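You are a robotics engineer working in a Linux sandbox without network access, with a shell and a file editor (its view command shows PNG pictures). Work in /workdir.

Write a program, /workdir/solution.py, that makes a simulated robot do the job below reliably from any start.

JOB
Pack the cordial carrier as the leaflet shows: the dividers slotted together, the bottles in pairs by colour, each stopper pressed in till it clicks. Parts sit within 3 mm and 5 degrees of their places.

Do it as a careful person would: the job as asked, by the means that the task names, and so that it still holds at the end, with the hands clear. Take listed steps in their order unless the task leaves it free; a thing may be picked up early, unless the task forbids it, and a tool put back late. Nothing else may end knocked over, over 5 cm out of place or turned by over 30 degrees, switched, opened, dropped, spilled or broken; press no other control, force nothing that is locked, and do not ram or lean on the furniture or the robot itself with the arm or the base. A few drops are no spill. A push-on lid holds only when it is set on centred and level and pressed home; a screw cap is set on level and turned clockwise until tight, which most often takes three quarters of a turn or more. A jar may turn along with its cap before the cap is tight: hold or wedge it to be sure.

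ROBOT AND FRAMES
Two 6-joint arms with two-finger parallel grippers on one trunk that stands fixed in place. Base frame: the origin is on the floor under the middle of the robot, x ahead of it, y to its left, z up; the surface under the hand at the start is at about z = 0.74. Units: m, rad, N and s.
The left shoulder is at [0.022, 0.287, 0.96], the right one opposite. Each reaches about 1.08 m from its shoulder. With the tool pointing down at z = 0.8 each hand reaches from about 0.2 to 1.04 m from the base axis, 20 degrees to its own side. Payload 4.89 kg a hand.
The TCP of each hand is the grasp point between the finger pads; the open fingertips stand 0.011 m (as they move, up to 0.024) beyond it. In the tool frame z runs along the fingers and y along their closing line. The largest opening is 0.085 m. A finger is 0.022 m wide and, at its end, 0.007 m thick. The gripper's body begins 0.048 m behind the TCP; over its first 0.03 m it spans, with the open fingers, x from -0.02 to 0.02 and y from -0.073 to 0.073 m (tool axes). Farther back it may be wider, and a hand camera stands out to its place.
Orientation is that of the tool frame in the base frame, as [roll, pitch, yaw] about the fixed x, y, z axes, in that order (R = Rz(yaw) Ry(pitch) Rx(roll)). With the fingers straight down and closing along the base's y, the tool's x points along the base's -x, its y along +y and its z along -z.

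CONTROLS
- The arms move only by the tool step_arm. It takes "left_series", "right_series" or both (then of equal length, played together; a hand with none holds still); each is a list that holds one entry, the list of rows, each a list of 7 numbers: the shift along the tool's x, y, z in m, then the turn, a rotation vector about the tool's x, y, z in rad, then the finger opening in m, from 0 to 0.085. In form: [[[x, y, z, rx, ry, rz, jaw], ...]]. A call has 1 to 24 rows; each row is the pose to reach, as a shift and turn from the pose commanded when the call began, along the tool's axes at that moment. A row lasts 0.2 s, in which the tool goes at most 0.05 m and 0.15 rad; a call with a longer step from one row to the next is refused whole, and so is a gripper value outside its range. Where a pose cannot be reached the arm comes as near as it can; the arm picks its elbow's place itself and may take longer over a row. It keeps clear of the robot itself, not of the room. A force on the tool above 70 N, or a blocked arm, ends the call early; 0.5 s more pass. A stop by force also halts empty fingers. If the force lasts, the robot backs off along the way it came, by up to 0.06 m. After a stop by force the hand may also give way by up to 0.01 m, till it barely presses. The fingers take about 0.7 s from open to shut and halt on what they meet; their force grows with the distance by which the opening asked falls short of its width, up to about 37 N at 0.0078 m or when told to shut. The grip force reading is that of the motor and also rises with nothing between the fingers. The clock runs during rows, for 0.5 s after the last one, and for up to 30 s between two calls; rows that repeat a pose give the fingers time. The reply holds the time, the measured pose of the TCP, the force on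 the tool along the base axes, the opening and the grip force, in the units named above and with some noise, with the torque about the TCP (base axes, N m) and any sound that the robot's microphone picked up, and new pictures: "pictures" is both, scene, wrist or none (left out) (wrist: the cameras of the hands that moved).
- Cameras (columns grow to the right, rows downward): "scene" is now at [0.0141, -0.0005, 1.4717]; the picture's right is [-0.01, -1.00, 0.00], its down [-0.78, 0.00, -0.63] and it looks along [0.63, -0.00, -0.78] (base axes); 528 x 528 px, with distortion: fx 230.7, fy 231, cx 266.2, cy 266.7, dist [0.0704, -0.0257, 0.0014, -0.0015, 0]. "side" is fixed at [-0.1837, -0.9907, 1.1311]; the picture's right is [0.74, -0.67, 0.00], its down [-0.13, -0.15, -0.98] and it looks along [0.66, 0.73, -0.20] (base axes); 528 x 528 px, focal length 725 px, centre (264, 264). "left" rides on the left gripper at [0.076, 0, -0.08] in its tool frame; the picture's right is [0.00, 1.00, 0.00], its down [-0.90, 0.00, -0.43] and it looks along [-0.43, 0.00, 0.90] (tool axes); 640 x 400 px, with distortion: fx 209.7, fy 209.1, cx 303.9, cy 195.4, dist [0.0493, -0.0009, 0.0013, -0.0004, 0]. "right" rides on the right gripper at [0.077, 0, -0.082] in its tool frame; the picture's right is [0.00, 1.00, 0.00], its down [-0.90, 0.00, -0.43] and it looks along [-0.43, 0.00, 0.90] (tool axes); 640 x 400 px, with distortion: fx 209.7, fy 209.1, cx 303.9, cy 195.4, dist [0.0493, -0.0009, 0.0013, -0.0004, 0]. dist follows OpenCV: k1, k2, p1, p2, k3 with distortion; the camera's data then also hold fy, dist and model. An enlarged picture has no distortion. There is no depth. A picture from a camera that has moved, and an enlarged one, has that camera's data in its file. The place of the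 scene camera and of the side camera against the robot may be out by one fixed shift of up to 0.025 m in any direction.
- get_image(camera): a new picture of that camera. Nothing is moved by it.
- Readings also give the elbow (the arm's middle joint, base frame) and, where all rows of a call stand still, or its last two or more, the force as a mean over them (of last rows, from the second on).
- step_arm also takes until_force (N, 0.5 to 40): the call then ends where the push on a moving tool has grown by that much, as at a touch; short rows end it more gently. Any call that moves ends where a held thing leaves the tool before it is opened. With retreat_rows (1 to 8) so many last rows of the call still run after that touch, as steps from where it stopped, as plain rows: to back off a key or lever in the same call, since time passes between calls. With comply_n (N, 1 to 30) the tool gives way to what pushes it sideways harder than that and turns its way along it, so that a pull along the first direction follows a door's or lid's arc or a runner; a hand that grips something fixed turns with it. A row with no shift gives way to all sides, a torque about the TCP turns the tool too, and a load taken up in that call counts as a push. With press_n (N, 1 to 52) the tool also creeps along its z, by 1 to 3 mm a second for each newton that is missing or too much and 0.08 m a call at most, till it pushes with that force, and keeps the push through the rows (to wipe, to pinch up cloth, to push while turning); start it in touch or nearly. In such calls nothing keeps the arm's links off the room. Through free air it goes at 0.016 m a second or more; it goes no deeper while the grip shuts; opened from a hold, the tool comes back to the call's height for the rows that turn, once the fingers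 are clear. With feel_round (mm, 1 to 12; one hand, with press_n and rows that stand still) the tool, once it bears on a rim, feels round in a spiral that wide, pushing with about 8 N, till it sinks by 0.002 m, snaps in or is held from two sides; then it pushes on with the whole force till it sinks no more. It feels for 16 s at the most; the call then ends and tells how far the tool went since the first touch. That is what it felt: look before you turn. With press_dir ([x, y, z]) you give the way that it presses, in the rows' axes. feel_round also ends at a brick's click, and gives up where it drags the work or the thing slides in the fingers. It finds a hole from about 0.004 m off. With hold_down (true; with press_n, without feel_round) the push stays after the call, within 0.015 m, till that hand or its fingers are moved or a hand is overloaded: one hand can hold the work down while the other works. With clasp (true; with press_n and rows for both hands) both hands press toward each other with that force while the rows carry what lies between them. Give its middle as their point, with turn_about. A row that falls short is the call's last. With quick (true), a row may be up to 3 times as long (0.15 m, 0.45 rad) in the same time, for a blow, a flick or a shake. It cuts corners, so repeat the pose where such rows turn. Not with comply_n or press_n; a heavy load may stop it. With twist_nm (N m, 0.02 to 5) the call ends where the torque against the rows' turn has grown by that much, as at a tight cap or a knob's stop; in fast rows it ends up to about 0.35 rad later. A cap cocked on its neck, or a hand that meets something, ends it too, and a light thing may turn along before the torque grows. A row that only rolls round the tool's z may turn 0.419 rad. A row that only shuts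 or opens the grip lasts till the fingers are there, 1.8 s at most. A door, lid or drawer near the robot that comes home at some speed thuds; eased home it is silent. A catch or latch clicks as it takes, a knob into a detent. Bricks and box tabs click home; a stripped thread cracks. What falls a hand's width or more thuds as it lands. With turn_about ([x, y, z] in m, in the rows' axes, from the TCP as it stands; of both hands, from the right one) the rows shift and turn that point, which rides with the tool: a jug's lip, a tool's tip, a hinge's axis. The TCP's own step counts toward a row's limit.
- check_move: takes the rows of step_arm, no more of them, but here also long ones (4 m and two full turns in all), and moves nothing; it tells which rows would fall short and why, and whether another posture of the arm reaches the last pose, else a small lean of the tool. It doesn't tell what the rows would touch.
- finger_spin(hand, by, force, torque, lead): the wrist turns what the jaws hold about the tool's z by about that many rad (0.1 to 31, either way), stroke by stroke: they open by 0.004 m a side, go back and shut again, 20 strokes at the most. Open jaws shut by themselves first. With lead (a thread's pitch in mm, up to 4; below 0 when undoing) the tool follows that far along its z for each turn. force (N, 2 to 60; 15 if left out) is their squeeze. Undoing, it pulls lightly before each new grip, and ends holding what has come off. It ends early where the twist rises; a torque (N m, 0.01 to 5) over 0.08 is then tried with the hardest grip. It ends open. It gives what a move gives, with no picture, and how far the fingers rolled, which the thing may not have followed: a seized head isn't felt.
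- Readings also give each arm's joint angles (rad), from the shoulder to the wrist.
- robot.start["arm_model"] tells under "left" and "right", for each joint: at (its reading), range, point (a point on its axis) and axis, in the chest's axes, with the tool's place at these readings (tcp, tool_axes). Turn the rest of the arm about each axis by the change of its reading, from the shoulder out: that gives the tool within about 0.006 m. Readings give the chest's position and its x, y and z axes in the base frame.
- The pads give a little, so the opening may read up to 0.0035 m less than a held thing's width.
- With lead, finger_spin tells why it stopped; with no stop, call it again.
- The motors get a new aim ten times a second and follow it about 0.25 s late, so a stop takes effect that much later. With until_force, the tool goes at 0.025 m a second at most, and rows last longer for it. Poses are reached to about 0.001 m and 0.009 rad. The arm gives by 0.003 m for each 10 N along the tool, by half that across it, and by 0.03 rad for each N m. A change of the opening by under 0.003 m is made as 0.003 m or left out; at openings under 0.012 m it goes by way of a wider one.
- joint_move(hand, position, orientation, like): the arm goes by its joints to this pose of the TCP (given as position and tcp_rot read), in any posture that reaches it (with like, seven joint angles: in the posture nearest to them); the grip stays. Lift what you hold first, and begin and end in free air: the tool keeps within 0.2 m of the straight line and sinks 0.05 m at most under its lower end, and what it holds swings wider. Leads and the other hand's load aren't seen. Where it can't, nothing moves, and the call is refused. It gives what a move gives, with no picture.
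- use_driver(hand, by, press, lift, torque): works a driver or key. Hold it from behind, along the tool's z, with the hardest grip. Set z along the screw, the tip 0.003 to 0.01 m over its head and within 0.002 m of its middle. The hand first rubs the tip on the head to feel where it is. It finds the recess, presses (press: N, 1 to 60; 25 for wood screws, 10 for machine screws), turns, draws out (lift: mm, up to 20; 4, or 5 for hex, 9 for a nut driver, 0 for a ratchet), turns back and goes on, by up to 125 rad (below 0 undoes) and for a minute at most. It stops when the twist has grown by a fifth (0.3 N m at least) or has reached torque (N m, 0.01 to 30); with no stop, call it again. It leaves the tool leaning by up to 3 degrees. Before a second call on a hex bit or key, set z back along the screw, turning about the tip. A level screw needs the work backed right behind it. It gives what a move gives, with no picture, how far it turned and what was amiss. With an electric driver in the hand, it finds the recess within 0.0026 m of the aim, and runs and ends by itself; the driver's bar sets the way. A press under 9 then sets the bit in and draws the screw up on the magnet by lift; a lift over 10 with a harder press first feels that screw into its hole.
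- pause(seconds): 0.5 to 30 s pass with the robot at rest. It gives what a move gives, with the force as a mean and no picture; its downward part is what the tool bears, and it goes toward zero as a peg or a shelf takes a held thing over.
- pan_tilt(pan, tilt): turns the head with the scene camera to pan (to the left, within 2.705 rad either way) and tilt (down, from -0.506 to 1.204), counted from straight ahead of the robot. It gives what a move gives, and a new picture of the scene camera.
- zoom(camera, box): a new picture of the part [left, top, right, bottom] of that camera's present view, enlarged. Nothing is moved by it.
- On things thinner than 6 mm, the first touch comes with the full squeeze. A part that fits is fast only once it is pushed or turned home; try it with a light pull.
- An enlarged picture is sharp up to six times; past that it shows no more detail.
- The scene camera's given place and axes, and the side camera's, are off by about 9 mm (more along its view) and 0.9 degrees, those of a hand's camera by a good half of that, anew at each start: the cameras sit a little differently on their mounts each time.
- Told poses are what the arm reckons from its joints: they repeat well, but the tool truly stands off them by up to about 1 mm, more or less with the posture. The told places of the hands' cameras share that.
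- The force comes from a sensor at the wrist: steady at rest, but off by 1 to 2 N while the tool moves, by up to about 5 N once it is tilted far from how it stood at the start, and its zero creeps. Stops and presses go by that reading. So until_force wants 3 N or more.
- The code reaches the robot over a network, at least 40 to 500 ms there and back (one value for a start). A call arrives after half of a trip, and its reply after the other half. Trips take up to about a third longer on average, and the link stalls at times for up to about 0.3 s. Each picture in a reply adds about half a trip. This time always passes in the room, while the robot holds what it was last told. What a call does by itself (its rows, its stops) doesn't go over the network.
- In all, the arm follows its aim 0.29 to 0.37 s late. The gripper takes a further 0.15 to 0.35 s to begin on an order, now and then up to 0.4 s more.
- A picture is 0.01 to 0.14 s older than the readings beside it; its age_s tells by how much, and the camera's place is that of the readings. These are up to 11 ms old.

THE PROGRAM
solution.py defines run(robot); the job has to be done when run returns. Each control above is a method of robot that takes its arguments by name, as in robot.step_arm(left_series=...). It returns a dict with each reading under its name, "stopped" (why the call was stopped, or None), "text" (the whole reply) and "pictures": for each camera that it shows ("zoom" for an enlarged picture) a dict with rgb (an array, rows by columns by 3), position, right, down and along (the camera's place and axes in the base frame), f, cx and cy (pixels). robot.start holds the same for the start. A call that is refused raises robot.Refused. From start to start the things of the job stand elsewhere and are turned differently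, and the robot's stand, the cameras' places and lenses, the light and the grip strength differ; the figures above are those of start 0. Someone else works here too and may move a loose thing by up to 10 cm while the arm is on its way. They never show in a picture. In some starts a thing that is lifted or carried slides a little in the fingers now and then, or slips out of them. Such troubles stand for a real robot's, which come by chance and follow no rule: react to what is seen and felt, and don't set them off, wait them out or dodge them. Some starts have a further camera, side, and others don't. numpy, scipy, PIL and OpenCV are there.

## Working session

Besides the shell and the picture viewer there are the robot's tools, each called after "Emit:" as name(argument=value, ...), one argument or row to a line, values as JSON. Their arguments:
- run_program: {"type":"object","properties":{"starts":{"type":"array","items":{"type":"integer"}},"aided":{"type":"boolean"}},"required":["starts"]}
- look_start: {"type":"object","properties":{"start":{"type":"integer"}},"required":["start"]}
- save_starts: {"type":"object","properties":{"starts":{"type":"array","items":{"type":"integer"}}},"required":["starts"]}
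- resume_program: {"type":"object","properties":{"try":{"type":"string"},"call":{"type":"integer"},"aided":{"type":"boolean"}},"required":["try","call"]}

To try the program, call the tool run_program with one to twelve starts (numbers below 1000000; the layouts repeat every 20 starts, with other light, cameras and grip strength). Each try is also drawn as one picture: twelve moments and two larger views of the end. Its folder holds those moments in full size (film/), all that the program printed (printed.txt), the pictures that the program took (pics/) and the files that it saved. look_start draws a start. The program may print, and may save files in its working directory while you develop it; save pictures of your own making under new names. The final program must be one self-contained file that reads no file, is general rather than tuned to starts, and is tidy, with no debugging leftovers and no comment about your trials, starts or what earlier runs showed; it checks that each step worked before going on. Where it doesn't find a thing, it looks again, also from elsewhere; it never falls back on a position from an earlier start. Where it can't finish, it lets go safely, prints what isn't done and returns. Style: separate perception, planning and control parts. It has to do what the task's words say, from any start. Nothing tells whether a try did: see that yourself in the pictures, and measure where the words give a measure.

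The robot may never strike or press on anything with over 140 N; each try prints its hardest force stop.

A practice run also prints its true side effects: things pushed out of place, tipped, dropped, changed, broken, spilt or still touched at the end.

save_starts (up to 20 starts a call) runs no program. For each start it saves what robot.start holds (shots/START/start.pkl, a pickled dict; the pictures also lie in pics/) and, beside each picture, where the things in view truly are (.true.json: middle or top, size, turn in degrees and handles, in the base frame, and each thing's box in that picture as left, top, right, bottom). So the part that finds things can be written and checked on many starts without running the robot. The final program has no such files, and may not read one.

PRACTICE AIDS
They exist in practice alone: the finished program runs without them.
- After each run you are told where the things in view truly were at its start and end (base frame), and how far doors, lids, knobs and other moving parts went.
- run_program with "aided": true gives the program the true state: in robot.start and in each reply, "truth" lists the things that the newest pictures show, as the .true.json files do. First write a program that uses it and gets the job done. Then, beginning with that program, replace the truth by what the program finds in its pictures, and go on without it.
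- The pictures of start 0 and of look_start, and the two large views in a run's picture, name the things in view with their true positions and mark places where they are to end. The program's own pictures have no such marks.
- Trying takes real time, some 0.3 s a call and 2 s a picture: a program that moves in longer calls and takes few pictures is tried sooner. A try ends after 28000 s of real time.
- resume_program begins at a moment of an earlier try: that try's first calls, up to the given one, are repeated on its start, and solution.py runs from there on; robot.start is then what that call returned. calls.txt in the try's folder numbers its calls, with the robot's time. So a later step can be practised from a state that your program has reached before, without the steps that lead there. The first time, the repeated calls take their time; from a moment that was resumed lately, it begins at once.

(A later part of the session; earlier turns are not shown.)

```bash
cd /workdir && cat src/c_perception.py
```

```text
# ---------------------------------------------------------------- perception

@dataclass
class Camera:
    """What has been learnt about a camera: where it truly sits, and its colour cast."""
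    mount: np.ndarray = field(default_factory=lambda: np.eye(4))
    grey: np.ndarray = field(default_factory=lambda: np.array([0.97, 1.03, 1.0], np.float32))
    drift: np.ndarray = field(default_factory=lambda: np.zeros(3))      # of its arm's reckoning
    grain: float = 0.2 * MM                                             # how exactly it can place an edge


class View:
    """One picture, freed of distortion, with the place from which it was taken."""

    def __init__(self, picture, camera, fingers=()):
        self.camera, self.fingers = camera, list(fingers)
        self.focal = picture["f"]
        self.centre = np.array([picture["cx"], picture["cy"]]) - 0.5
        self.rgb = np.ascontiguousarray(picture["rgb"], np.uint8)
        if picture.get("dist") is not None:
            ideal = np.array([[self.focal, 0, self.centre[0]], [0, self.focal, self.centre[1]], [0, 0, 1]])
            lens = ideal.copy()
            lens[1, 1] = picture.get("fy", self.focal)
            self.rgb = cv2.undistort(self.rgb, lens, np.asarray(picture["dist"], float), None, ideal)
        self.told = told_pose(picture)
        self.blurred = {}

    @property
    def pose(self):
        return shifted(self.told @ self.camera.mount, -self.camera.drift)

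    @property
    def eye(self):
        return self.pose[:3, 3]

    def local(self, points):
        pose = self.pose
        return (points - pose[:3, 3]) @ pose[:3, :3]

    def project(self, points):
        local = self.local(points)
        return local[..., :2] / np.maximum(local[..., 2:], 0.01) * self.focal + self.centre

    def pixel(self, point):
        """The size of a pixel at a point."""
        return max(self.local(point)[2], 0.01) / self.focal

    def sees(self, points, solids=()):
        """Whether points lie in the picture with neither the fingers nor the solids before them."""
        pixels = self.project(points)
        seen = ((pixels > 2) & (pixels < np.array(self.rgb.shape[1::-1]) - 3)).all(-1)
        for solid, pose in [*self.fingers, *solids]:
            back = inverse(pose)
            seen &= ~solid.blocks(transform(back, self.eye), transform(back, points))
        return seen

    def sample(self, pixels, spacing):
        """The balanced colours at a 2-D array of pixels that lie about this many pixels apart."""
        blur = max(1, round(0.6 * spacing))
        if blur not in self.blurred:
            self.blurred[blur] = cv2.GaussianBlur(self.rgb.astype(np.float32), (0, 0), blur)
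        colours = cv2.remap(self.blurred[blur], pixels.astype(np.float32), None, cv2.INTER_LINEAR,
                            borderMode=cv2.BORDER_REPLICATE)
        return colours / self.camera.grey


def told_pose(picture):
    """The pose of the camera as a picture's data give it."""
    left, _, right = np.linalg.svd(np.array([picture["right"], picture["down"], picture["along"]]).T)
    pose = frame(picture["position"])
    pose[:3, :3] = left @ right
    return pose


class Chart:
    """A level patch of the room on which views are laid out as if seen from above."""

    def __init__(self, centre, reach, cell):
        self.centre, self.cell = np.asarray(centre, float), cell
        self.half = np.ceil(np.broadcast_to(reach, 2) / cell).astype(int)
        self.shape = tuple(2 * self.half[::-1] + 1)
        x, y = np.meshgrid(*(np.arange(-n, n + 1) * cell for n in self.half))
        self.points = self.centre + np.dstack([x, y, np.zeros_like(x)])

    def colours(self, view):
        return view.sample(view.project(self.points), self.cell / view.pixel(self.centre))

    def seen(self, view):
        """One where the view shows the patch, zero outside it and behind the fingers."""
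        shown = np.zeros(view.rgb.shape[:2], np.float32)
        shown[2:-2, 2:-2] = 1
        for solid, pose in view.fingers:
            outline = cv2.convexHull(view.project(transform(pose, solid.corners)).astype(np.int32))
            cv2.fillConvexPoly(shown, outline, 0)
        return cv2.remap(shown, view.project(self.points).astype(np.float32), None, cv2.INTER_NEAREST)

    def draw(self, view, solids):
        """Numbers each cell by the solid that covers it in the view, from one; zero for none."""
        eye = view.eye
        labels = np.zeros(self.shape, np.uint8)
        depths = [length(transform(pose, solid.middle) - eye) for solid, pose in solids]
        for index in np.argsort(depths)[::-1]:
            solid, pose = solids[index]
            rays = transform(pose, solid.corners) - eye
            cast = eye + rays * (self.centre[2] - eye[2]) / np.minimum(rays[:, 2:], -0.01)
            cells = ((cast - self.centre)[:, :2] / self.cell + self.half) * 16
            cv2.fillConvexPoly(labels, cv2.convexHull(cells.astype(np.int32)), int(index) + 1, shift=4)
        return labels


def match(kind, poses, views, reach):
    """Slides each pose sideways, by up to reach, to where the colours suit it best.

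    Returns things scored by how much of their outline is filled with their
    colour, less how much of that colour lies around it.
    """
    centre = np.mean([transform(pose, kind.middle) for pose in poses], 0)
    cell = np.clip(kind.radius / 30, 1 * MM, 6 * MM)
    slide = int(np.ceil(reach / cell))
    stencil = Chart(centre, 1.6 * kind.radius + 6 * cell, cell)
    chart = Chart(centre, (stencil.half + slide - 0.5) * cell, cell)
    rim = cv2.getStructuringElement(cv2.MORPH_ELLIPSE, (9, 9))
    sums = np.zeros((len(poses), 4, 2 * slide + 1, 2 * slide + 1), np.float32)
    for view in views:
        rgb, seen = chart.colours(view), chart.seen(view)
        evidence = [(colour(rgb) * seen).astype(np.float32) for _, colour in kind.looks]
        for index, pose in enumerate(poses):
            labels = stencil.draw(view, [(solid, pose) for solid, _ in kind.looks])
            inside = (labels > 0).astype(np.float32)
            around = cv2.dilate(inside, rim) - inside
            for number, shows in enumerate(evidence, 1):
                sums[index, 0] += cv2.matchTemplate(shows, (labels == number).astype(np.float32), cv2.TM_CCORR)
            sums[index, 1] += cv2.matchTemplate(0.8 * seen + 0.2, inside, cv2.TM_CCORR)
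            sums[index, 2] += cv2.matchTemplate(evidence[0], around, cv2.TM_CCORR)
            sums[index, 3] += cv2.matchTemplate(seen, around, cv2.TM_CCORR)
    scores = sums[:, 0] / (sums[:, 1] + 1) - sums[:, 2] / (sums[:, 3] + 1)
    found = []
    for pose, score in zip(poses, scores):
        row, column = np.unravel_index(score.argmax(), score.shape)
        found.append(Thing(kind, shifted(pose, np.array([column - slide, row - slide, 0]) * cell), score.max()))
    return sorted(found, key=lambda thing: -thing.score)


def outline(view, solid, pose):
    """Points spread along a solid's outline in a view, and the outward direction at each."""
    corners = transform(pose, solid.corners)
    pixels = view.project(corners)
    order = cv2.convexHull(pixels.astype(np.float32), returnPoints=False).ravel()
    after = np.roll(order, -1)
    sides = pixels[after] - pixels[order]
    ends = np.cumsum(length(sides))
    count = int(np.clip(ends[-1] / 5, 24, 120))
    along = (np.arange(count) + 0.5) / count * ends[-1]
    side = np.searchsorted(ends, along)
    share = 1 - (ends[side] - along) / length(sides[side])
    points = corners[order[side]] + share[:, None] * (corners[after[side]] - corners[order[side]])
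    return points, unit(sides[side][:, ::-1] * (1, -1))


@dataclass
class Edges:
    """Outline points of a model, with the edges that a picture shows across each of them."""
    points: np.ndarray      # in the base frame
    normals: np.ndarray     # change of a point's offset as it moves, in the base frame
    by_mount: np.ndarray    # change of its offset as the camera shifts and turns on its mount
    grain: np.ndarray       # how exactly an offset can be read
    offsets: np.ndarray     # how far out each edge lies
    strengths: np.ndarray   # how clear each edge is, with the model's colour inside it
    weights: np.ndarray     # the same, lessened where that colour goes on outside

    def support(self, moved, slack=0.0):
        """The share of the points that lie on an edge once they have moved out by so much."""
        misses = (self.offsets - np.reshape(moved, (-1, 1))) / np.maximum(1.5 * self.grain, slack)[:, None]
        hits = np.minimum(1.5 * self.strengths, 1) * np.exp(-0.5 * misses ** 2)
        return hits.max(1).sum() / (len(hits) + 5)


def find_edges(view, solid, colour, pose, reach, hiding):
    points, outward = outline(view, solid, pose)
    seen = view.sees(points, hiding)
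    if not seen.any():
        return None
    points, outward = points[seen], outward[seen]
    local = view.local(points)
    pixel = local[:, 2] / view.focal
    step = max(1.0, reach / np.median(pixel) / 14)
    across = np.arange(-18, 19) * step
    rays = view.project(points)[:, None] + across[:, None] * outward[:, None]
    beside = 1.5 * step * outward[:, None, ::-1] * (1, -1)
    rgb = sum(view.sample(rays + k * beside, step) for k in (-1, 0, 1)) / 3
    shows = colour(rgb)
    change = length(np.gradient(np.sqrt(rgb + 10), axis=1))
    before, here, behind = change[:, 3:-5], change[:, 4:-4], change[:, 5:-3]
    peaks = here >= maximum_filter1d(change, 5, axis=1)[:, 4:-4]
    exact = np.clip((behind - before) / np.maximum(2 * (2 * here - before - behind), 1e-6), -0.5, 0.5)
    strengths = peaks * here ** 2 / (here ** 2 + 0.2 ** 2) * np.maximum(shows[:, 2:-6], shows[:, :-8])
    weights = strengths * (1 - 0.8 * np.minimum(shows[:, 6:-2], shows[:, 8:]))
    normals = np.c_[outward, -(outward * local[:, :2]).sum(1) / local[:, 2]]
    return Edges(points, normals @ view.pose[:3, :3].T, -np.c_[normals, np.cross(local, normals)],
                 np.maximum(0.8 * pixel, view.camera.grain), (across[4:-4] + exact * step) * pixel[:, None],
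                 strengths, weights)


def gather_edges(kind, pose, views, reach, hiding):
    found = []
    looks = kind.looks
    if kind.glass:
        looks = [(solid, ANY) for solid in (*kind.glass, *(solid for solid, _ in looks))]
    for view, (solid, colour) in itertools.product(views, looks):
        own = [(other, pose) for other, _ in kind.looks if other is not solid]
        found.append(find_edges(view, solid, colour, pose, reach, own + list(hiding)))
    found = [vars(edges).values() for edges in found if edges]
    return Edges(*map(np.concatenate, zip(*found))) if found else None


def freedom(shift, turn):
    """How far a pose may be off: millimetres along, and degrees about, each of three axes."""
    return np.r_[np.broadcast_to(shift, 3) * MM, np.broadcast_to(turn, 3) * DEG]


FIXED = freedom(0, 0)


def refine(thing, views, free, reach, hiding=(), axes=np.eye(3), mount_free=FIXED):
    """Fits a thing's outline to the edges that lie within reach of it in the views.

    free is the freedom of its pose along the given axes. With mount_free the
    camera that took the views is moved on its mount as well. The score of the
    result is the share of its outline that has an edge on it.
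    """
    kind, camera = thing.kind, views[0].camera
    pivot, mount, pose = thing.middle, camera.mount, thing.pose
    scale, state = np.r_[free, mount_free], np.zeros(12)
    for reach in np.geomspace(reach, min(reach, 1.2 * MM), 2 + int(reach > 2.5 * MM) + int(reach > 6 * MM)):
        edges = gather_edges(kind, pose, views, reach, hiding)
        if edges is None:
            return Thing(kind, pose, 0.0)
        levers = np.cross(edges.points - transform(pose, kind.middle), edges.normals)
        slopes = np.c_[edges.normals @ axes, levers @ axes, edges.by_mount] * scale
        step = np.zeros(12)
        for width in np.geomspace(reach / 2, reach / 6, 8):
            width = np.maximum(width, edges.grain)[:, None]
            nearness = np.exp(-0.5 * ((edges.offsets - (slopes @ step)[:, None]) / width) ** 2)
            share = edges.weights * nearness
            share /= (share.sum(1, keepdims=True) + 0.15) * np.minimum(width, 3 * edges.grain[:, None]) ** 2 * 6
            step = np.linalg.solve(slopes.T @ (slopes * share.sum(1)[:, None]) + np.eye(12),
                                   slopes.T @ (share * edges.offsets).sum(1) - state)
        state += step
        shift, turn, mount_shift, mount_turn = (state * scale).reshape(4, 3)
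        pose = twist(pivot + axes @ shift, axes @ turn) @ shifted(thing.pose, -pivot)
        camera.mount = mount @ twist(mount_shift, mount_turn)
    return Thing(kind, pose, edges.support(slopes @ step))


def best_fit(guesses, views, free, hiding=(), axes=np.eye(3)):
    """Refines the likeliest of many guesses, each scored by its odds beforehand, and keeps the best."""
    def promise(guess):
        edges = gather_edges(guess.kind, guess.pose, views, 2 * MM, hiding)
        return edges.support(0.0, 0.7 * MM) * guess.score if edges else 0.0

    fits = [(refine(guess, views, free, 2 * MM, hiding, axes), guess.score)
            for guess in sorted(guesses, key=promise)[-5:]]
    return max(fits, key=lambda fit: fit[0].score * fit[1])[0]


def find_in_hand(thing, hand, views, hiding=()):
    """Where a held thing is, allowing for its having slid down or turned between the fingers."""
    guesses = []
    for sunk, turned in grid(np.r_[2, 1, 0, -1, -2:-34:-2] * MM, np.array([-8, -5, -2, 0, 2, 5, 8]) * DEG):
        if abs(turned) < 3 * DEG or sunk % (4 * MM) < MM:
            pose = raised(hand @ frame(pitch=turned) @ inverse(hand) @ thing.pose, sunk)
            guesses.append(Thing(thing.kind, pose, 1 - 3 * abs(sunk) - 0.6 * abs(turned)))
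    return best_fit(guesses, views, freedom((0.7, 0.7, 1.5), (0.5, 1.5, 0.7)), hiding, hand[:3, :3])


def find_again(thing, views, hiding=()):
    """Where a resting thing is now, if it is still within a few millimetres of where it was."""
    steps = np.arange(-3, 4) * 1.5 * MM
    guesses = [Thing(thing.kind, shifted(thing.pose, by), 1 - 5 * length(by))
               for by in grid(steps, steps, [0]) if length(by) < 5 * MM]
    lying = abs(np.sin(tilt(thing.pose))) > 0.1
    return best_fit(guesses, views, freedom((2, 2, 0.4), (lying, lying, 2)), hiding)


def spots(colour, views, chart, size, known=()):
    """Places on a chart, best first, where the views agree on a patch of a colour of about this size."""
    shown, seen = np.zeros(chart.shape), np.full(chart.shape, 0.01)
    for view in views:
        visible = chart.seen(view)
        shown += colour(chart.colours(view)) * visible * (chart.draw(view, known) == 0)
        seen += visible
    share = shown / seen
    inner = cv2.GaussianBlur(share, (0, 0), size / 4 / chart.cell)
    contrast = inner - cv2.GaussianBlur(share, (0, 0), size / chart.cell)
    peaks = (contrast == maximum_filter(contrast, 2 * int(size / 2 / chart.cell) + 1)) & (contrast > 0.12)
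    return chart.points[peaks][np.argsort(-contrast[peaks])]


def resting_poses(kind, spot, levels):
    """The ways in which a thing may rest on each level with its middle over a spot."""
    poses = []
    for level, rest in itertools.product(levels, kind.rests):
        if kind.round:
            headings = (0,) if rest % 180 == 0 else range(0, 360, 20 if kind.radius < 0.03 else 10)
        else:
            headings = range(0, 180, 6)
        for heading in headings:
            pose = frame(yaw=heading * DEG, pitch=rest * DEG)
            offset = spot - transform(pose, kind.middle)
            offset[2] = level - transform(pose, kind.corners)[:, 2].min()
            poses.append(shifted(pose, offset))
    return poses


def come_to_rest(thing, views, hiding=()):
    """Fits a thing once more, bolt upright if it is nearly so, else with its y axis level."""
    lean = tilt(thing.pose)
    if 9 * DEG < lean < 171 * DEG:
        return replace(thing, pose=levelled(thing.pose))
    upright = frame(yaw=angles(thing.pose)[0], pitch=np.pi * (lean > np.pi / 2))
    guess = Thing(thing.kind, shifted(upright, thing.middle - transform(upright, thing.kind.middle)))
    return refine(guess, views, freedom((2, 2, 1.5), (0, 0, 2)), 2 * MM, hiding)


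def recognise(kind, spot, levels, views, reach, hiding=()):
    """The thing of this kind near a spot that the views bear out best, scored by colour and outline."""
    views = [view for view in views if view.sees(spot[None])[0]]
    best = Thing(kind, frame(spot), 0.0)
    if not views or not len(levels):
        return best
    guesses = match(kind, resting_poses(kind, spot, levels), views, reach)
    rivals = []
    for guess in guesses:
        same_rest = [rival for rival in rivals if abs(tilt(rival.pose) - tilt(guess.pose)) < DEG]
        twins = [rival for rival in same_rest if guess.pose[:3, 2] @ rival.pose[:3, 2] > np.cos(50 * DEG)
                 and abs(guess.pose[2, 3] - rival.pose[2, 3]) < MM]
        if guess.score > max(0.25, guesses[0].score - 0.3) and len(same_rest) < 4 and not twins:
            rivals.append(guess)
    for guess in rivals:
        thing = refine(guess, views, freedom((5, 5, 2), (4, 4, 10)), 5 * MM, hiding)
        thing = come_to_rest(thing, views, hiding)
        if not kind.round:
            thing = find_again(thing, views, hiding)
        thing.score *= max(0.0, fill(thing, views))
        best = max(best, thing, key=lambda thing: thing.score)
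    return best


def fill(thing, views):
    """How well a thing's colour fills its outline and stops there."""
    return match(thing.kind, [thing.pose], views, 0)[0].score


def search(kind, views, world, centre, reach):
    """Things of a kind that the views suggest around a place, likeliest first."""
    chart = Chart((*centre[:2], world.mat.pose[2, 3] + min(kind.middle[2], 0.04)), reach, 3 * MM)
    known = [solid for thing in world.things() for solid in thing.solids]
    found = []
    for spot in spots(kind.looks[0][1], views, chart, np.clip(kind.radius * 0.7, 0.025, 0.07), known)[:24]:
        levels = world.levels(spot)
        if kind is SHORT:
            levels = levels[levels == world.mat.pose[2, 3]]
        found.append(recognise(kind, spot, levels, views, 0.7 * kind.radius))
    return distinct([thing for thing in found if thing.score > 0.7 * kind.clear and world.bears(thing)], world.things())


def distinct(things, known):
    """The things, likeliest first, without those that would stand inside a likelier or a known one."""
    kept = []
    for thing in sorted(things, key=lambda thing: -thing.score):
        gaps = [solid.distance(transform(inverse(pose), thing.middle))
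                for other in [*known, *kept] for solid, pose in other.solids]
        if thing.score > 0 and min(gaps) > 6 * MM:
            kept.append(thing)
    return kept


def find_clutter(views, world, centre, reach):
    """Low mounds round whatever else shows in bright colours on the table."""
    level = world.mat.pose[2, 3] - MAT_THICKNESS
    chart = Chart((*centre[:2], level + 10 * MM), reach, 4 * MM)
    known = [solid for thing in world.things() for solid in thing.solids]
    votes = np.zeros(chart.shape)
    for view in views:
        rgb = chart.colours(view)
        vivid = (VIVID(rgb) + RED(rgb) + PURPLE(rgb)) * (chart.draw(view, known) == 0)
        votes += (vivid - 0.5) * chart.seen(view)
    count, labels = cv2.connectedComponents(cv2.erode((votes > 0).astype(np.uint8), np.ones((5, 5))))
    mounds = []
    for label in range(1, count):
        points = chart.points[labels == label, :2]
        if len(points) > 150:
            rim = points[ConvexHull(points, qhull_options="QJ").vertices]
            rings = [np.c_[rim + shrink * (points.mean(0) - rim), np.full(len(rim), level + height)]
                     for shrink, height in ((0, 0), (0, 15 * MM), (0.4, 65 * MM))]
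            mounds.append(Solid(np.vstack(rings) / MM))
    return mounds


def find_mat(views):
    """The mat, wherever it lies on the table before the robot."""
    guesses = [frame((0.72, 0, TABLE_HEIGHT + MAT_THICKNESS), yaw) for yaw in np.arange(-30, 31, 5) * DEG]
    rough = match(MAT, guesses, views, 0.3)[0]
    return replace(refine(rough, views, freedom((20, 20, 0), (0, 0, 5)), 15 * MM), score=rough.score)


def find_carrier(views, near, reach):
    """The carrier within reach of a pose, however it is turned by up to 45 degrees."""
    rough = match(CARRIER, near @ frame(yaw=np.arange(-42, 43, 7) * DEG), views, reach)[0]
    return replace(refine(rough, views, freedom((10, 10, 0), (0, 0, 5)), 10 * MM), score=rough.score)


def balance(view, mat):
    """Sets the colour cast of a view's camera from the mat."""
    points = transform(mat.pose, grid(np.linspace(-0.13, 0.13, 30), np.linspace(-0.37, 0.37, 60), [0]))
    rgb = view.sample(view.project(points)[None], 1)[0]
    rgb = rgb[(GREY(rgb) > 0.1) & view.sees(points) & (rgb.min(1) > 30) & (rgb.max(1) < 235)]
    if len(rgb) > 100:
        view.camera.grey = view.camera.grey * np.median(rgb / rgb.mean(1, keepdims=True), 0)
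```

```bash
cd /workdir && cat src/d_planning.py; cat dev/tail.py dev/cases.py dev/lib.py dev/calls.py dev/odd.py
```

```text
# ------------------------------------------------------------------ planning

BACK_OFF = 45 * MM      # distance along the fingers from which a grasp is begun
HOVER = 28 * MM         # height of a carried thing over the first thing that it could meet
LEAST_ROOM = 1.2 * MM
LEAST_SLACK = 7 * MM    # how much of its stretch the arm keeps in hand
STEEPEST = 56 * DEG     # lean of the hand
CEILING = TABLE_HEIGHT + 0.11   # things up to this height are allowed for everywhere, as they may have been moved


class Linkage:
    """The build of one arm, read from its model: where its links lie for a pose of the hand."""

    def __init__(self, model, chest):
        points, tcp = transform(chest, model["point"]), transform(chest, model["tcp"])
        axes = np.array(model["axis"]) @ chest[:3, :3].T
        self.shoulder = np.r_[points[0, :2], points[1, 2]]
        self.stretch = sum(length(np.cross(points[b] - points[a], axes[1])) for a, b in ((1, 3), (3, 4)))
        self.offset = (points[5] - points[0]) @ axes[1]
        self.wrist = abs((points[6] - points[5]) @ axes[5])
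        self.tool = abs((tcp - points[5]) @ axes[6])
        self.spin_limit = model["range"][6][1] - 0.2

    def solve(self, hands):
        """The bearing of the arm, its spare stretch, the spin of its last joint and its wrist's points."""
        up = hands[..., :3, 2]
        wrist = hands[..., :3, 3] + self.tool * up
        out = (wrist - self.shoulder)[..., :2]
        bearing = np.arctan2(out[..., 1], out[..., 0]) - np.arcsin(np.clip(self.offset / length(out), -1, 1))
        across = frame(yaw=bearing)[..., :3, 1]
        ahead = unit(np.cross(across, up))
        knuckle = wrist - self.wrist * ahead
        hub = knuckle - self.offset * across
        spin = np.arctan2(-(ahead * hands[..., :3, 1]).sum(-1), (ahead * hands[..., :3, 0]).sum(-1))
        forearm = hub + 0.12 * unit(self.shoulder + (0, 0, 0.1) - hub)
        slack = self.stretch - length(hub - self.shoulder)
        return bearing, slack, spin, np.stack([wrist, knuckle, hub, forearm], -2)

    def strain(self, hands):
        """How awkward each pose is for the arm; infinite where it cannot be taken."""
        bearing, slack, spin, _ = self.solve(hands)
        inward = -bearing * np.sign(self.shoulder[1])
        possible = ((slack > LEAST_SLACK - 0.5 * MM) & (slack < 0.55) & (abs(spin) < self.spin_limit)
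                    & (inward < 50 * DEG))
        strain = np.maximum(0.035 - slack, 0) / 0.02 + (spin / 2.5) ** 2 + np.maximum(inward - 0.4, 0) * 3
        return np.where(possible, strain, np.inf)

    def coordinates(self, hand):
        """Position, yaw, pitch and roll of a pose, with the yaw counted the way the wrist can turn."""
        yaw, pitch, roll = angles(hand)
        bearing = self.solve(hand)[0]
        return np.r_[hand[:3, 3], bearing + wrap(yaw - bearing), pitch, roll]

    def draw_in(self, hands):
        """The poses, each drawn toward the shoulder as far as it takes to reach it."""
        for _ in range(4):
            bearing, slack, _, _ = self.solve(hands)
            hands = shifted(hands, np.minimum(slack - LEAST_SLACK, 0)[..., None] * frame(yaw=bearing)[..., :3, 0])
        return hands


def hand_balls(opening):
    """Balls (x, y, z, radius) that cover the hand and its camera, in the hand's frame."""
    face, tip = opening / 2 / MM, -fingertip(opening) / MM
    finger = [(x, face + y, tip + z, 0) for x in (-11, -5.5, 0, 5.5, 11)
              for y, z in ((0, 0), (7, 0), (0, 7), (7.5, 7), (0, 14), (9, 14), (0, 22), (15, 22), (0, 32))]
    finger += [(x, face + 11 + share * (42 - face), tip + 36 + share * (32 - tip), 11 + 9 * share)
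               for x in (-4, 4) for share in (0, 0.25, 0.5, 0.75, 1)]
    body = [(0, -20, 68, 22), (0, 20, 68, 22), (0, 0, 105, 42), (0, 0, 140, 42), (0, 0, 180, 48),
            (-80, 0, 100, 27), (-52, 0, 115, 22), *((46, y, z, 19) for y in (-10, 10) for z in (88, 112))]
    return np.vstack([finger, np.array(finger) * (1, -1, 1, 1), body]) * MM


def load_balls(kind, hold):
    """Points all over a held thing, as balls in the hand's frame."""
    spans = zip(kind.corners.min(0), kind.corners.max(0))
    points = grid(*(np.linspace(low, high, 2 + int((high - low) / 0.02)) for low, high in spans))
    points = points[np.min([solid.distance(points) for solid in kind.bulk], 0) < 0.1 * MM]
    points = transform(hold, np.r_[kind.corners, points])
    return np.c_[points, np.zeros(len(points))]


def clearance(centres, radii, solids, limit=0.04):
    """The least gap between each set of balls and the solids, up to a limit."""
    flat, radii = centres.reshape(-1, 3), np.broadcast_to(radii, centres.shape[:-1]).ravel()
    low, high = flat - (radii + limit)[:, None], flat + (radii + limit)[:, None]
    gaps = np.full(len(flat), limit)
    for solid, pose in solids:
        corners = transform(pose, solid.corners)
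        near = np.flatnonzero(low[:, 2] < corners[:, 2].max())
        near = near[((high[near] > corners.min(0)) & (low[near] < corners.max(0))).all(1)]
        gaps[near] = np.minimum(gaps[near], solid.distance(transform(inverse(pose), flat[near])) - radii[near])
    return gaps.reshape(centres.shape[:-1]).min(-1)


def room(linkage, hands, balls, solids, limit=0.04):
    """The least gap between the solids and the hand with its wrist, at each pose."""
    centres = np.concatenate([transform(hands, balls[:, :3]), linkage.solve(hands)[3]], -2)
    return clearance(centres, np.r_[balls[:, 3], 0.065, 0.065, 0.065, 0.055], solids, limit)


def between(start, end):
    """An even number of poses, close together, from one set of coordinates up to another."""
    count = 2 * int(np.ceil(max(length(end[:3] - start[:3]) / 0.032, length(end[3:] - start[3:]) / 0.125)))
    steps = start + np.linspace(0, 1, count + 1)[1:, None] * (end - start)
    return frame(steps[:, :3], *steps[:, 3:].T)


def plan_route(linkage, start, goal, balls, solids):
    """Up, across and down: the legs of the lowest way with good room, else of the roomiest; or None."""
    first, last = linkage.coordinates(start), linkage.coordinates(goal)
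    needed = min(LEAST_ROOM, room(linkage, np.array([start, goal]), balls, solids).min() - MM)
    best, best_room = None, -np.inf
    for height in max(first[2], last[2]) + np.arange(0, 0.24, 0.015):
        corners = [first, np.r_[first[:2], height, first[3:]], np.r_[last[:2], height, last[3:]], last]
        legs = [linkage.draw_in(between(a, b)) for a, b in zip(corners, corners[1:])]
        poses = np.concatenate([start[None], *legs, goal[None]])
        if np.isinf(linkage.strain(poses[1:])).any():
            continue
        gaps = room(linkage, poses, balls, solids)
        headroom = (transform(poses, balls[:, :3])[..., 2] - balls[:, 3]).min(1) - CEILING
        crossing = np.minimum(gaps, headroom)[len(legs[0]):len(legs[0]) + len(legs[1]) + 1].min()
        if gaps.min() >= needed and crossing > best_room + MM:
            best, best_room = legs, crossing
            if crossing >= HOVER + 5 * MM:
                break
    return best


def plan_views(linkage, target, distance, ray, yaw, pitch):
    """Poses of the hand from which its camera sees a target along about this ray, best first."""
    yaws, pitches, ahead, aside = DEG * grid(range(-180, 180, 15), range(-32, 25, 8), (3, 10, 17), (-20, -10, 0, 10, 20)).T
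    hands = frame(yaw=yaws, pitch=pitches)
    rays = (hands[:, :3, :3] @ unit(np.c_[np.tan(ahead), np.tan(aside), -np.ones_like(ahead)])[..., None])[..., 0]
    hands = shifted(hands, target - distance * rays - transform(hands, HAND_CAMERA))
    cost = (length(rays - unit(np.array(ray, float))) / (5 * DEG) + abs(wrap(yaws - yaw)) / (30 * DEG)
            + (abs(pitches - pitch) + abs(ahead - 10 * DEG) + abs(aside) / 2) / (15 * DEG) + linkage.strain(hands))
    order = np.argsort(cost)[:30]
    return hands[order[np.isfinite(cost[order])]]


@dataclass(eq=False)
class Grasp:
    pose: np.ndarray    # of the hand, in the thing's frame
    width: float
    cost: float


def pinch(height, lean, depth, width, cost=0.0, aside=0):
    """A grasp whose fingertips reach depth past the point at this height on a thing's axis."""
    pose = frame((0, 0, height * MM), pitch=lean * DEG)
    return Grasp(pose @ frame((aside * MM, 0, fingertip(width * MM) - depth * MM)), width * MM, cost)


def stopper_grasps():
    """Grasps of the head from all leans, the better the more of its side lies on the pads."""
    side = np.outer(np.linspace(14, 26, 13) * MM, (0, 0, 1))
    grasps = []
    for lean, depth, aside in grid(range(-150, 151, 10), (3.5, 6, 9), (-5, 0, 5)):
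        grasp = pinch(20, lean, depth, 25, aside=aside)
        x, _, z = transform(inverse(grasp.pose), side).T
        missed = np.sum((abs(x) > 11 * MM) | (z < -fingertip(grasp.width)))
        if missed <= 5:
            grasps.append(replace(grasp, cost=0.15 * missed + 0.08 * abs(aside)))
    return grasps


BOTTLE_GRASPS = ([pinch(115, lean, 18, 23.6) for lean in range(-24, 25, 8)]
                 + [pinch(52, sign * lean, 12, 46, 1) for lean in range(35, 91, 5) for sign in (-1, 1)])
GRASPS = {SHORT: [pinch(52, lean, 11, 6) for lean in range(-20, 21, 10)],
          HANDLE: [pinch(126, lean, 22, 6) for lean in range(-20, 21, 10)],
          STOPPER: stopper_grasps(), **dict.fromkeys(BOTTLES, BOTTLE_GRASPS)}


@dataclass(eq=False)
class Transfer:
    """One arm's way to take a thing from where it rests to a seat or to a spot on the mat."""
    side: str
    thing: Thing
    grasp: Grasp
    opening: float
    start: np.ndarray   # the thing's pose, turned about its axis to suit the grasp
    goal: np.ndarray
    cost: float
    seat: Seat = None


def turns(kind, pose):
    """The poses with a level y axis in which a thing is the same to look at and to hold."""
    free = kind.round and abs(np.sin(tilt(pose))) < 0.1
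    return pose @ frame(yaw=np.arange(0, 360, 15 if free else 180) * DEG)


def backed_off(hands):
    return hands @ frame((0, 0, BACK_OFF))


def hover_shift(seat):
    """From where a thing is to be put to where it is first brought."""
    return np.array([0, 0, HOVER + seat.depth]) + seat.standoff if seat else np.array([0, 0, HOVER])


def lift_height(thing, solids):
    """How far a thing has to rise to be free of what it stands in."""
    points = load_balls(thing.kind, thing.pose)[:, :3]
    rises = np.arange(20, 150, 10) * MM
    gaps = clearance(points + np.outer(rises, (0, 0, 1))[:, None], 0, solids)
    return rises[np.argmax(gaps >= min(4 * MM, gaps.max()))]


def pose_costs(linkage, hands, above, grasps, gap, solids):
    """What it costs to hold each grasp (rows) in each pose (columns); infinite where it cannot be done."""
    costs = (linkage.strain(hands) + linkage.strain(backed_off(hands)) + linkage.strain(shifted(hands, above))) / 2
    costs = np.where(tilt(hands) <= STEEPEST, costs + (tilt(hands) / (25 * DEG)) ** 2, np.inf)
    for width in {grasp.width for grasp in grasps}:
        tried = np.isfinite(costs) & np.array([grasp.width == width for grasp in grasps])[:, None]
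        if tried.any():
            balls = hand_balls(width + 2 * gap)
            gaps = np.minimum(room(linkage, hands[tried], balls, solids, 8 * MM),
                              room(linkage, hands[tried] @ frame((0, 0, 20 * MM)), balls, solids, 8 * MM))
            costs[tried] += np.where(gaps > LEAST_ROOM, (8 * MM - gaps) / (4 * MM), np.inf)
    return costs


def plan_transfer(linkages, world, thing, goals, seat=None, extra=0.0):
    """The cheapest way to bring a thing to one of the goals, each with its extra cost; or None."""
    kind, solids = thing.kind, world.solids(without=thing)
    starts, lift = turns(kind, thing.pose), np.array([0, 0, lift_height(thing, solids)])
    options = []
    for (side, linkage), (gap, gap_cost) in itertools.product(linkages.items(), ((7 * MM, 0), (3.5 * MM, 1.2))):
        grasps = [grasp for grasp in GRASPS[kind] if tilt(goals @ grasp.pose).min() <= STEEPEST]
        holds = np.array([grasp.pose for grasp in grasps])[:, None]
        taking = pose_costs(linkage, starts @ holds, lift, grasps, gap, solids)
        taking += np.array([grasp.cost for grasp in grasps])[:, None] + gap_cost + 3 * (side != world.side_of(thing))
        for chosen in np.array_split(np.argsort(taking.min(1)), range(8, len(grasps), 8)):
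            chosen = chosen[np.isfinite(taking[chosen]).any(1)]
            if not len(chosen):
                break
            putting = extra + pose_costs(linkage, goals @ holds[chosen], hover_shift(seat),
                                         [grasps[g] for g in chosen], gap, solids)
            spins = [linkage.solve(poses @ holds[chosen])[2] for poses in (starts, goals)]
            costs = taking[chosen][..., None] + putting[:, None] + 0.4 * abs(spins[0][..., None] - spins[1][:, None])
            for g, cost in zip(chosen, costs):
                s, e = np.unravel_index(cost.argmin(), cost.shape)
                if np.isfinite(cost[s, e]):
                    options.append(Transfer(side, thing, grasps[g], grasps[g].width + 2 * gap,
                                            starts[s], goals[e], cost[s, e], seat))
            if np.isfinite(costs).any():
                break
    for option in sorted(options, key=lambda option: option.cost)[:12]:
        hold = option.grasp.pose
        balls = np.r_[hand_balls(option.grasp.width), load_balls(kind, inverse(hold))]
        if plan_route(linkages[option.side], shifted(option.start @ hold, lift),
                      shifted(option.goal @ hold, hover_shift(seat)), balls, solids) is not None:
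            return option
    return None


def free_spots(world, thing, count=7):
    """Open spots on the mat, well apart, with a cost that grows with their distance from the carrier."""
    spots = transform(world.mat.pose, grid(np.arange(-110, 71, 20), np.arange(-340, 341, 20), [0]) * MM)
    others = [solid for solid in world.solids(without=thing) if solid[0] not in (MAT_SLAB, TABLE)]
    gaps = clearance(spots[:, None] + np.outer((5, 30), (0, 0, MM)), 0, others, 0.1)
    costs = (0.1 - gaps) / 0.025 + length(spots - thing.middle) / 0.3 + length(spots - world.carrier.middle) / 0.3
    usable = (gaps > thing.kind.corners[:, 0].max() + 15 * MM) & (length((spots - thing.middle)[:, :2]) > 0.05)
    chosen = []
    for index in np.argsort(costs):
        if usable[index] and len(chosen) < count and all(length(spots[index] - spots[k]) > 0.07 for k in chosen):
            chosen.append(index)
    return spots[chosen], costs[chosen]


def righting_costs(linkage, kind, poses, solids):
    """What it would cost to take a thing that lies in each of the poses so that it can be stood up."""
    grasps = [grasp for grasp in GRASPS[kind] if 90 * DEG - STEEPEST <= tilt(grasp.pose) <= STEEPEST]
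    holds = np.array([grasp.pose for grasp in grasps])[:, None]
    return np.min([pose_costs(linkage, poses @ frame(yaw=flip) @ holds, hover_shift(None), grasps, 7 * MM, solids)
                   for flip in (0, np.pi)], (0, 1))


def plan_detour(linkages, world, thing):
    """A way to set a thing down on the mat, nearer to upright or at least easier to take; or None."""
    spots, costs = free_spots(world, thing)
    if not len(spots):
        return None
    kind, lean = thing.kind, tilt(thing.pose)
    for rest in (0, 90) if 30 * DEG < lean < 135 * DEG else (90,) if lean > 90 * DEG else (0,):
        poses = frame(yaw=np.arange(0, 360, 15) * DEG, pitch=rest * DEG)
        if rest:
            poses = np.concatenate([poses[::2], poses[::2] @ frame(yaw=np.pi)])
        offsets = transform(poses, kind.middle)
        offsets[:, 2] = transform(poses, kind.corners)[..., 2].min(1) - (3 * MM if lean > 135 * DEG else 0)
        goals = np.concatenate([shifted(poses, spot - offsets) for spot in spots])
        extra = np.repeat(costs, len(poses))
        if rest:
            extra += righting_costs(linkages[world.side_of(thing)], kind, goals, world.solids(without=thing))
        plan = plan_transfer(linkages, world, thing, goals, extra=extra)
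        if plan:
            return plan
    return None


def plan_step(linkages, world, seat):
    """The next transfer toward filling a seat: straight there if any thing allows it; or None."""
    things = [thing for thing in world.loose if thing.kind is seat.kind]
    goals = turns(seat.kind, world.place_of(seat))
    plans = [plan_transfer(linkages, world, thing, goals, seat) for thing in things]
    if not any(plans) and seat.kind.round:
        plans = [plan_detour(linkages, world, thing) for thing in things]
    return min(filter(None, plans), key=lambda plan: plan.cost, default=None)


def plan_press(linkage, hand, top, solids):
    """A pose, near the hand's, in which the shut fingertips bear on the middle of a stopper's top."""
    yaw = angles(hand)[0]
    yaws, pitches = (grid(range(-90, 91, 15), range(-24, 25, 4)) * DEG).T
    hands = frame(yaw=yaw + yaws, pitch=pitches)
    edges = np.c_[np.clip(pitches / (8 * DEG), -1, 1) * 11 * MM, 0 * pitches, -fingertip(0) + 0 * pitches]
    hands = shifted(hands, top - (hands[:, :3, :3] @ edges[..., None])[..., 0])
    costs = linkage.strain(raised(hands, 25 * MM)) + abs(pitches) / (6 * DEG) + abs(yaws) / (60 * DEG)
    costs[room(linkage, raised(hands, -2 * MM), hand_balls(0), solids) < 3 * MM] = np.inf
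    return hands[costs.argmin()] if np.isfinite(costs.min()) else None



# ======================= development tail (recording) =======================
import pickle as _pk, time as _time, traceback as _tb, functools as _ft, os as _os
_LOG = []; _T = [None]; _F = [None]; _NOW = [0.0]
def say(*a):
    if _F[0] is None: _F[0] = open('log.txt', 'w')
    print('%d %.0f' % (len(_LOG), _NOW[0]), *a, file=_F[0], flush=True)
def _pack(r):
    r = dict(r)
    if r.get('pictures'): r['pictures'] = {k: {**p, 'rgb': cv2.imencode('.png', np.ascontiguousarray(p['rgb']))[1]} for k, p in r['pictures'].items()}
    return r
def _unpack(r):
    r = dict(r)
    if r.get('pictures'): r['pictures'] = {k: {**p, 'rgb': cv2.imdecode(p['rgb'], 1)} for k, p in r['pictures'].items()}
    return r
class _End(BaseException): pass
class _Proxy:
    def __init__(s, robot, old=None, upto=None):
        s.r = robot; s.old = old; s.upto = upto
        s.Refused = robot.Refused if robot else type('Refused', (Exception,), {})
        s.start = _unpack(old[0][2]) if old else robot.start
        _LOG.append(('start', {}, _pack(s.start))); s.note(s.start)
    def note(s, r):
        t = r.get('truth'); t = t['things'] if isinstance(t, dict) else t
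        if t: _T[0] = t
        _NOW[0] = r.get('time', _NOW[0])
    def __getattr__(s, name):
        def call(**kw):
            n = len(_LOG)
            if s.old and n <= (s.upto or len(s.old) - 1):
                if s.old[n][0] != name: say('DIVERGED', name, s.old[n][0]); raise _End
                r = _unpack(s.old[n][2])
            elif s.r is None: raise _End
            else: r = getattr(s.r, name)(**kw)
            _LOG.append((name, kw, _pack(r))); s.note(r)
            ex = [x[:130] for x in r['text'].split('\n') if x.startswith('heard')]
            st = r.get('stopped')
            if ex or (st and 'as much as was asked' not in st): say('EVENT', ex, st and st[:130])
            return r
        return call
_KN = {'short': SHORT, 'handle': HANDLE, 'elder': ELDERFLOWER, 'rose': ROSEHIP, 'sloe': SLOE, 'cork': STOPPER, 'bottle carrier': CARRIER}
def _r(v, n=1): return str(np.round(np.asarray(v, float), n).tolist()).replace(' ', '')
def _err(t):
    c = transform(t.pose, [0, 0, t.kind.height / 2])
    X = [x for x in _T[0] or [] if any(x['name'].startswith(k) and v is t.kind for k, v in _KN.items())]
    s = '%s %.2f %s t%.0f' % (t.kind.name[:6], t.score, _r(c * 1000), tilt(t.pose) / DEG)
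    if X:
        x = min(X, key=lambda x: length(np.array(x['centre']) - c)); s += ' ERR%s T%s' % (_r((c - x['centre']) * 1000), x.get('tilt'))
    return s
def _wrap(owner, name, after):
    f = getattr(owner, name) if owner else globals()[name]
    @_ft.wraps(f)
    def g(*a, **k):
        t0 = _time.process_time(); r = f(*a, **k); m = after(r, *a, **k); dt = _time.process_time() - t0
        if m: say(name, m, '(%.0fs)' % dt if dt > 3 else '')
        return r
    setattr(owner, name, g) if owner else globals().__setitem__(name, g)
_ang = lambda p: _r(angles(p) / DEG, 0)
_wrap(None, 'find_mat', lambda r, *a: '%.2f %s %s' % (r.score, _r(r.pose[:3, 3] * 1000), _ang(r.pose)))
_wrap(None, 'find_carrier', lambda r, *a: _err(r) + _ang(r.pose))
_wrap(None, 'search', lambda r, k, *a: k.name + ' ' + ' '.join('%.2f' % t.score for t in r))
_wrap(None, 'find_again', lambda r, t, v, *a: len(v) == 1 and _err(r) + ' moved' + _r((r.middle - t.middle) * 1000) + ' fill %.2f' % fill(r, v))
_wrap(None, 'find_in_hand', lambda r, t, h, *a: _err(r) + ' slid' + _r((r.middle - t.middle) @ h[:3, :3] * 1000) + _r(angles(inverse(h) @ r.pose @ inverse(t.pose) @ h) / DEG))
_wrap(None, 'plan_step', lambda p, l, w, s: s.name + (' NONE' if not p else ' %s%s %s>%s cost %.1f' % (p.side, '' if p.seat else ' DETOUR', _ang(p.start @ p.grasp.pose), _ang(p.goal @ p.grasp.pose), p.cost)))
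_wrap(Scout, 'calibrate', lambda r, s, side, first: '%s %s %s mount %s drift %s mat %s' % (side, _err(s.world.carrier), _r(angles(s.world.carrier.pose) / DEG), _r(s.crew.arms[side].camera.mount[:3, 3] * 1000), _r(s.crew.arms[side].camera.drift * 1000), _r(s.world.mat.pose[:3, 3] * 1000)))
_wrap(Scout, 'check_carrier', lambda r, s, a: _err(s.world.carrier) + _r(angles(s.world.carrier.pose)[:1] / DEG))
_wrap(Scout, 'survey', lambda r, s, side, *a: side + ' ' + str(dict(Counter(t.kind.name[:6] for t in s.world.loose))) + ' clutter %d' % len(s.world.clutter[side]))
_wrap(Packer, 'lower', lambda r, s, arm, hand, d: '%s %s' % (r, _r((arm.pose - hand)[:3, 3] * 1000)))
_wrap(Arm, 'feel', lambda r, a, g, f, *x: f > 10 and '%s %s F%s' % (r, f, a.link.readings[a.name + '_contact_force']))
_rec = recognise; _IN = [0]
def recognise(kind, spot, levels, views, reach, hiding=()):
    r = _rec(kind, spot, levels, views, reach, hiding)
    if isinstance(views, tuple): say('examine', _err(r))
    return r
_print = print
def print(*a, **k):
    if 'file' not in k: say('PRINT', *a)
    _print(*a, **k)
_run = run
REPLAY = None
def run(robot):
    old = _pk.load(open(REPLAY[0], 'rb')) if REPLAY else None
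    t0 = _time.process_time()
    try: _run(_Proxy(robot, old, REPLAY and REPLAY[1]))
    except _End: pass
    except Exception: say(_tb.format_exc()); _print(_tb.format_exc()[-600:])
    finally:
        say('cpu %.0f' % (_time.process_time() - t0))
        if robot: _pk.dump(_LOG, open('log.pkl', 'wb'))
"""replay a run with its own solution.py, capture perception inputs in plain form"""
import sys,os,pickle,importlib.util,cv2,numpy as np
def capture(run):
    d='/workdir/runs/'+run; out=d+'/cases.pkl'
    if os.path.exists(out): return pickle.load(open(out,'rb'))
    os.makedirs('/tmp/rp%d'%os.getpid(),exist_ok=True); cwd=os.getcwd(); os.chdir('/tmp/rp%d'%os.getpid())
    sp=importlib.util.spec_from_file_location('sol',d+'/solution.py'); S=importlib.util.module_from_spec(sp); sys.modules['sol']=S; sp.loader.exec_module(S)
    C=[]; memo={}
    def plain(x):
        if isinstance(x,S.View):
            k=memo.setdefault(id(x),(x,cv2.imencode('.png',x.rgb)[1]))[1]
            return ('V',k,x.focal,x.centre,x.told,dict(vars(x.camera)),plain(x.fingers))
        if isinstance(x,S.Solid): return ('S',x.corners)
        if isinstance(x,S.Kind): return ('K',x.name)
        if isinstance(x,S.Thing): return ('T',x.kind.name,x.pose,x.score)
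        if isinstance(x,S.World): return ('W',plain(x.mat),plain(x.carrier),plain(x.loose),{s.name:p for s,p in x.packed.items()},{k:plain(v) for k,v in x.clutter.items()})
        if isinstance(x,S.Seat): return ('E',x.name)
        if isinstance(x,(list,tuple)): return [plain(y) for y in x]
        if isinstance(x,dict): return None
        return x
    depth=[0]
    for name in 'recognise find_again find_in_hand search find_clutter find_carrier plan_step refine'.split():
        def mk(name,f):
            def g(*a,**k):
                if not depth[0]: C.append(dict(f=name,n=len(S._LOG),args=plain(a),truth=S._T[0]))
                depth[0]+=1
                try: return f(*a,**k)
                finally: depth[0]-=1
            return g
        setattr(S,name,mk(name,getattr(S,name)))
    S.REPLAY=(d+'/log.pkl',None); S.run(None); os.chdir(cwd)
    pickle.dump(C,open(out,'wb')); return C
def build(x):
    import whole as W
    K={k.name:k for k in(W.MAT,W.CARRIER,W.SHORT,W.HANDLE,W.STOPPER,*W.BOTTLES)}; seats={s.name:s for st in SEATS() for s in st}
    if isinstance(x,list): return [build(y) for y in x]
    if not isinstance(x,tuple): return x
    if x[0]=='S': return W.Solid(x[1]*1000)
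    if x[0]=='K': return K[x[1]]
    if x[0]=='E': return seats[x[1]]
    if x[0]=='T': return W.Thing(K[x[1]],x[2],x[3])
    if x[0]=='W':
        w=W.World(); w.mat,w.carrier,w.loose=map(build,x[1:4]); w.packed={seats[k]:v for k,v in x[4].items()}; w.clutter={k:build(v) for k,v in x[5].items()}; return w
    v=W.View.__new__(W.View); v.rgb=cv2.imdecode(x[1],1); v.focal,v.centre,v.told=x[2:5]; v.camera=W.Camera(**x[5]); v.fingers=build(x[6]); v.blurred={}; return v
_S=[]
def SEATS():
    import whole as W
    if not _S: _S.extend(W.leaflet())
    return _S
def cases(run,f=None,n=None):
    return [dict(c,args=build(c['args'])) for c in capture(run) if (f is None or c['f']==f) and (n is None or c['n']==n)]
if __name__=='__main__':
    for r in sys.argv[1:]: print(r,len(capture(r)))
import sys,glob; sys.path.insert(0,'/workdir/dev')
from data import *
SRC='\n'.join(open(f).read() for f in sorted(glob.glob('/workdir/src/*.py')))
import os
if open('/workdir/dev/whole.py').read()!=SRC:
    open(f'/tmp/w{os.getpid()}','w').write(SRC); os.system(f'cp /tmp/w{os.getpid()} /workdir/dev/w{os.getpid()} && mv /workdir/dev/w{os.getpid()} /workdir/dev/whole.py')
from whole import *
from mont import mont
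import time
np.set_printoptions(suppress=True,precision=2,linewidth=200)
def hand_of(p): q=p['pose']; return frame(q[:3],*q[3:])
def mkview(p,cams):
    H=hand_of(p); return View(p,cams[p['hand']],[(s,H) for s in finger_solids(p['width'])])
def overlay(v,things,crop=None):
    im=v.rgb[...,::-1].copy()
    for t,col in zip(things,[(0,255,0),(255,255,0),(255,0,255)]*20):
        for s in [s for s,c in t.kind.looks]+list(t.kind.glass):
            pts,n=outline(v,s,t.pose); ok=v.sees(pts,[(o,t.pose) for o,_ in t.kind.looks if o is not s])
            for u in v.project(pts[ok]): cv2.circle(im,(int(round(u[0]*16)),int(round(u[1]*16))),14,col,-1,cv2.LINE_AA,4)
    return im
KINDS={'short':SHORT,'handle':HANDLE,'elder':ELDERFLOWER,'rose':ROSEHIP,'sloe':SLOE,'cork':STOPPER,'bottle carrier':CARRIER}
def kind_of(x):
    for k,v in KINDS.items():
        if x['name'].startswith(k): return v
def centre(t): return transform(t.pose,[0,0,t.kind.height/2])
def true_thing(x):
    k=kind_of(x); yaw=x['yaw']*DEG+(np.pi/2 if k is CARRIER else 0)
    return Thing(k,frame(np.array(x['centre'])-[0,0,k.height/2],yaw))
def nearest_truth(T,t):
    c=[x for x in T if kind_of(x) is t.kind]
    return min(c,key=lambda x:length(np.array(x['centre'])-centre(t))) if c else None
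import sys,pickle,numpy as np
from scipy.spatial.transform import Rotation as R
np.set_printoptions(suppress=True,precision=3,linewidth=220)
L=pickle.load(open('/workdir/runs/'+sys.argv[1]+'/log.pkl','rb')); a,b=int(sys.argv[2]),int(sys.argv[3]); D=np.diag([-1.,1,-1])
last=None
for i,(n,kw,r) in enumerate(L[:b+1]):
    if i>=a:
        if n=='step_arm':
            h='left' if 'left_series' in kw else 'right'; rows=np.array(kw[h+'_series'][0]); R0=R.from_euler('xyz',last[h+'_tcp_rot']); aim=last[h+'_position']+R0.apply(rows[-1,:3]); Ra=R0*R.from_rotvec(rows[-1,3:6])
            e=lambda X:R.from_matrix(X.as_matrix()@D).as_euler('ZYX',degrees=True).round(1)
            print(i,h[0],len(rows),kw.get('until_force',''),'aim',aim,e(Ra),'err',((r[h+'_position']-aim)*1000).round(1),'%.1f'%np.degrees((Ra.inv()*R.from_euler('xyz',r[h+'_tcp_rot'])).magnitude()),'w%.0f'%(r[h+'_width']*1000),'F',np.round(r[h+'_contact_force']),np.round(r[h+'_joint angles'],2) if len(sys.argv)>4 else '',(r['stopped'] or '')[:17],[x[:200] for x in r['text'].split('\n') if not x.startswith(('time','left_','right_','chest','head','stopped','truth'))] or '')
        else: print(i,n,kw)
    if 'left_position' in r: last=r
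import sys,re,glob,numpy as np
for d in sys.argv[1:]:
    print('==',d.split('/')[-1])
    for l in open(d+'/log.txt'):
        w=l.split(); k=w[2] if len(w)>2 else ''; m=re.search(r'ERR\[(.*?)\]',l); e=np.array(eval(m.group(1))) if m else None
        odd=k in('PRINT','cpu') or not w[0].isdigit() or (k=='EVENT' and 'snap' not in l) or (k=='lower' and 'False' in l) or 'DETOUR' in l or 'NONE' in l
        if e is not None and k in('find_again','find_in_hand','check_carrier','calibrate'): odd|=abs(e[:2]).max()>1.6 or abs(e[2])>3.5
        if k=='find_in_hand': odd|=abs(np.array(eval(re.search(r'slid(\[.*?\])',l).group(1)))).max()>3.5 or float(w[-6 if m else -4])<.45
        if k=='find_again': odd|=float(w[-8 if m else -6])<.42
        if odd: print(re.sub(r'\.0([,\]])',r'\1',l.rstrip())[:165])
```

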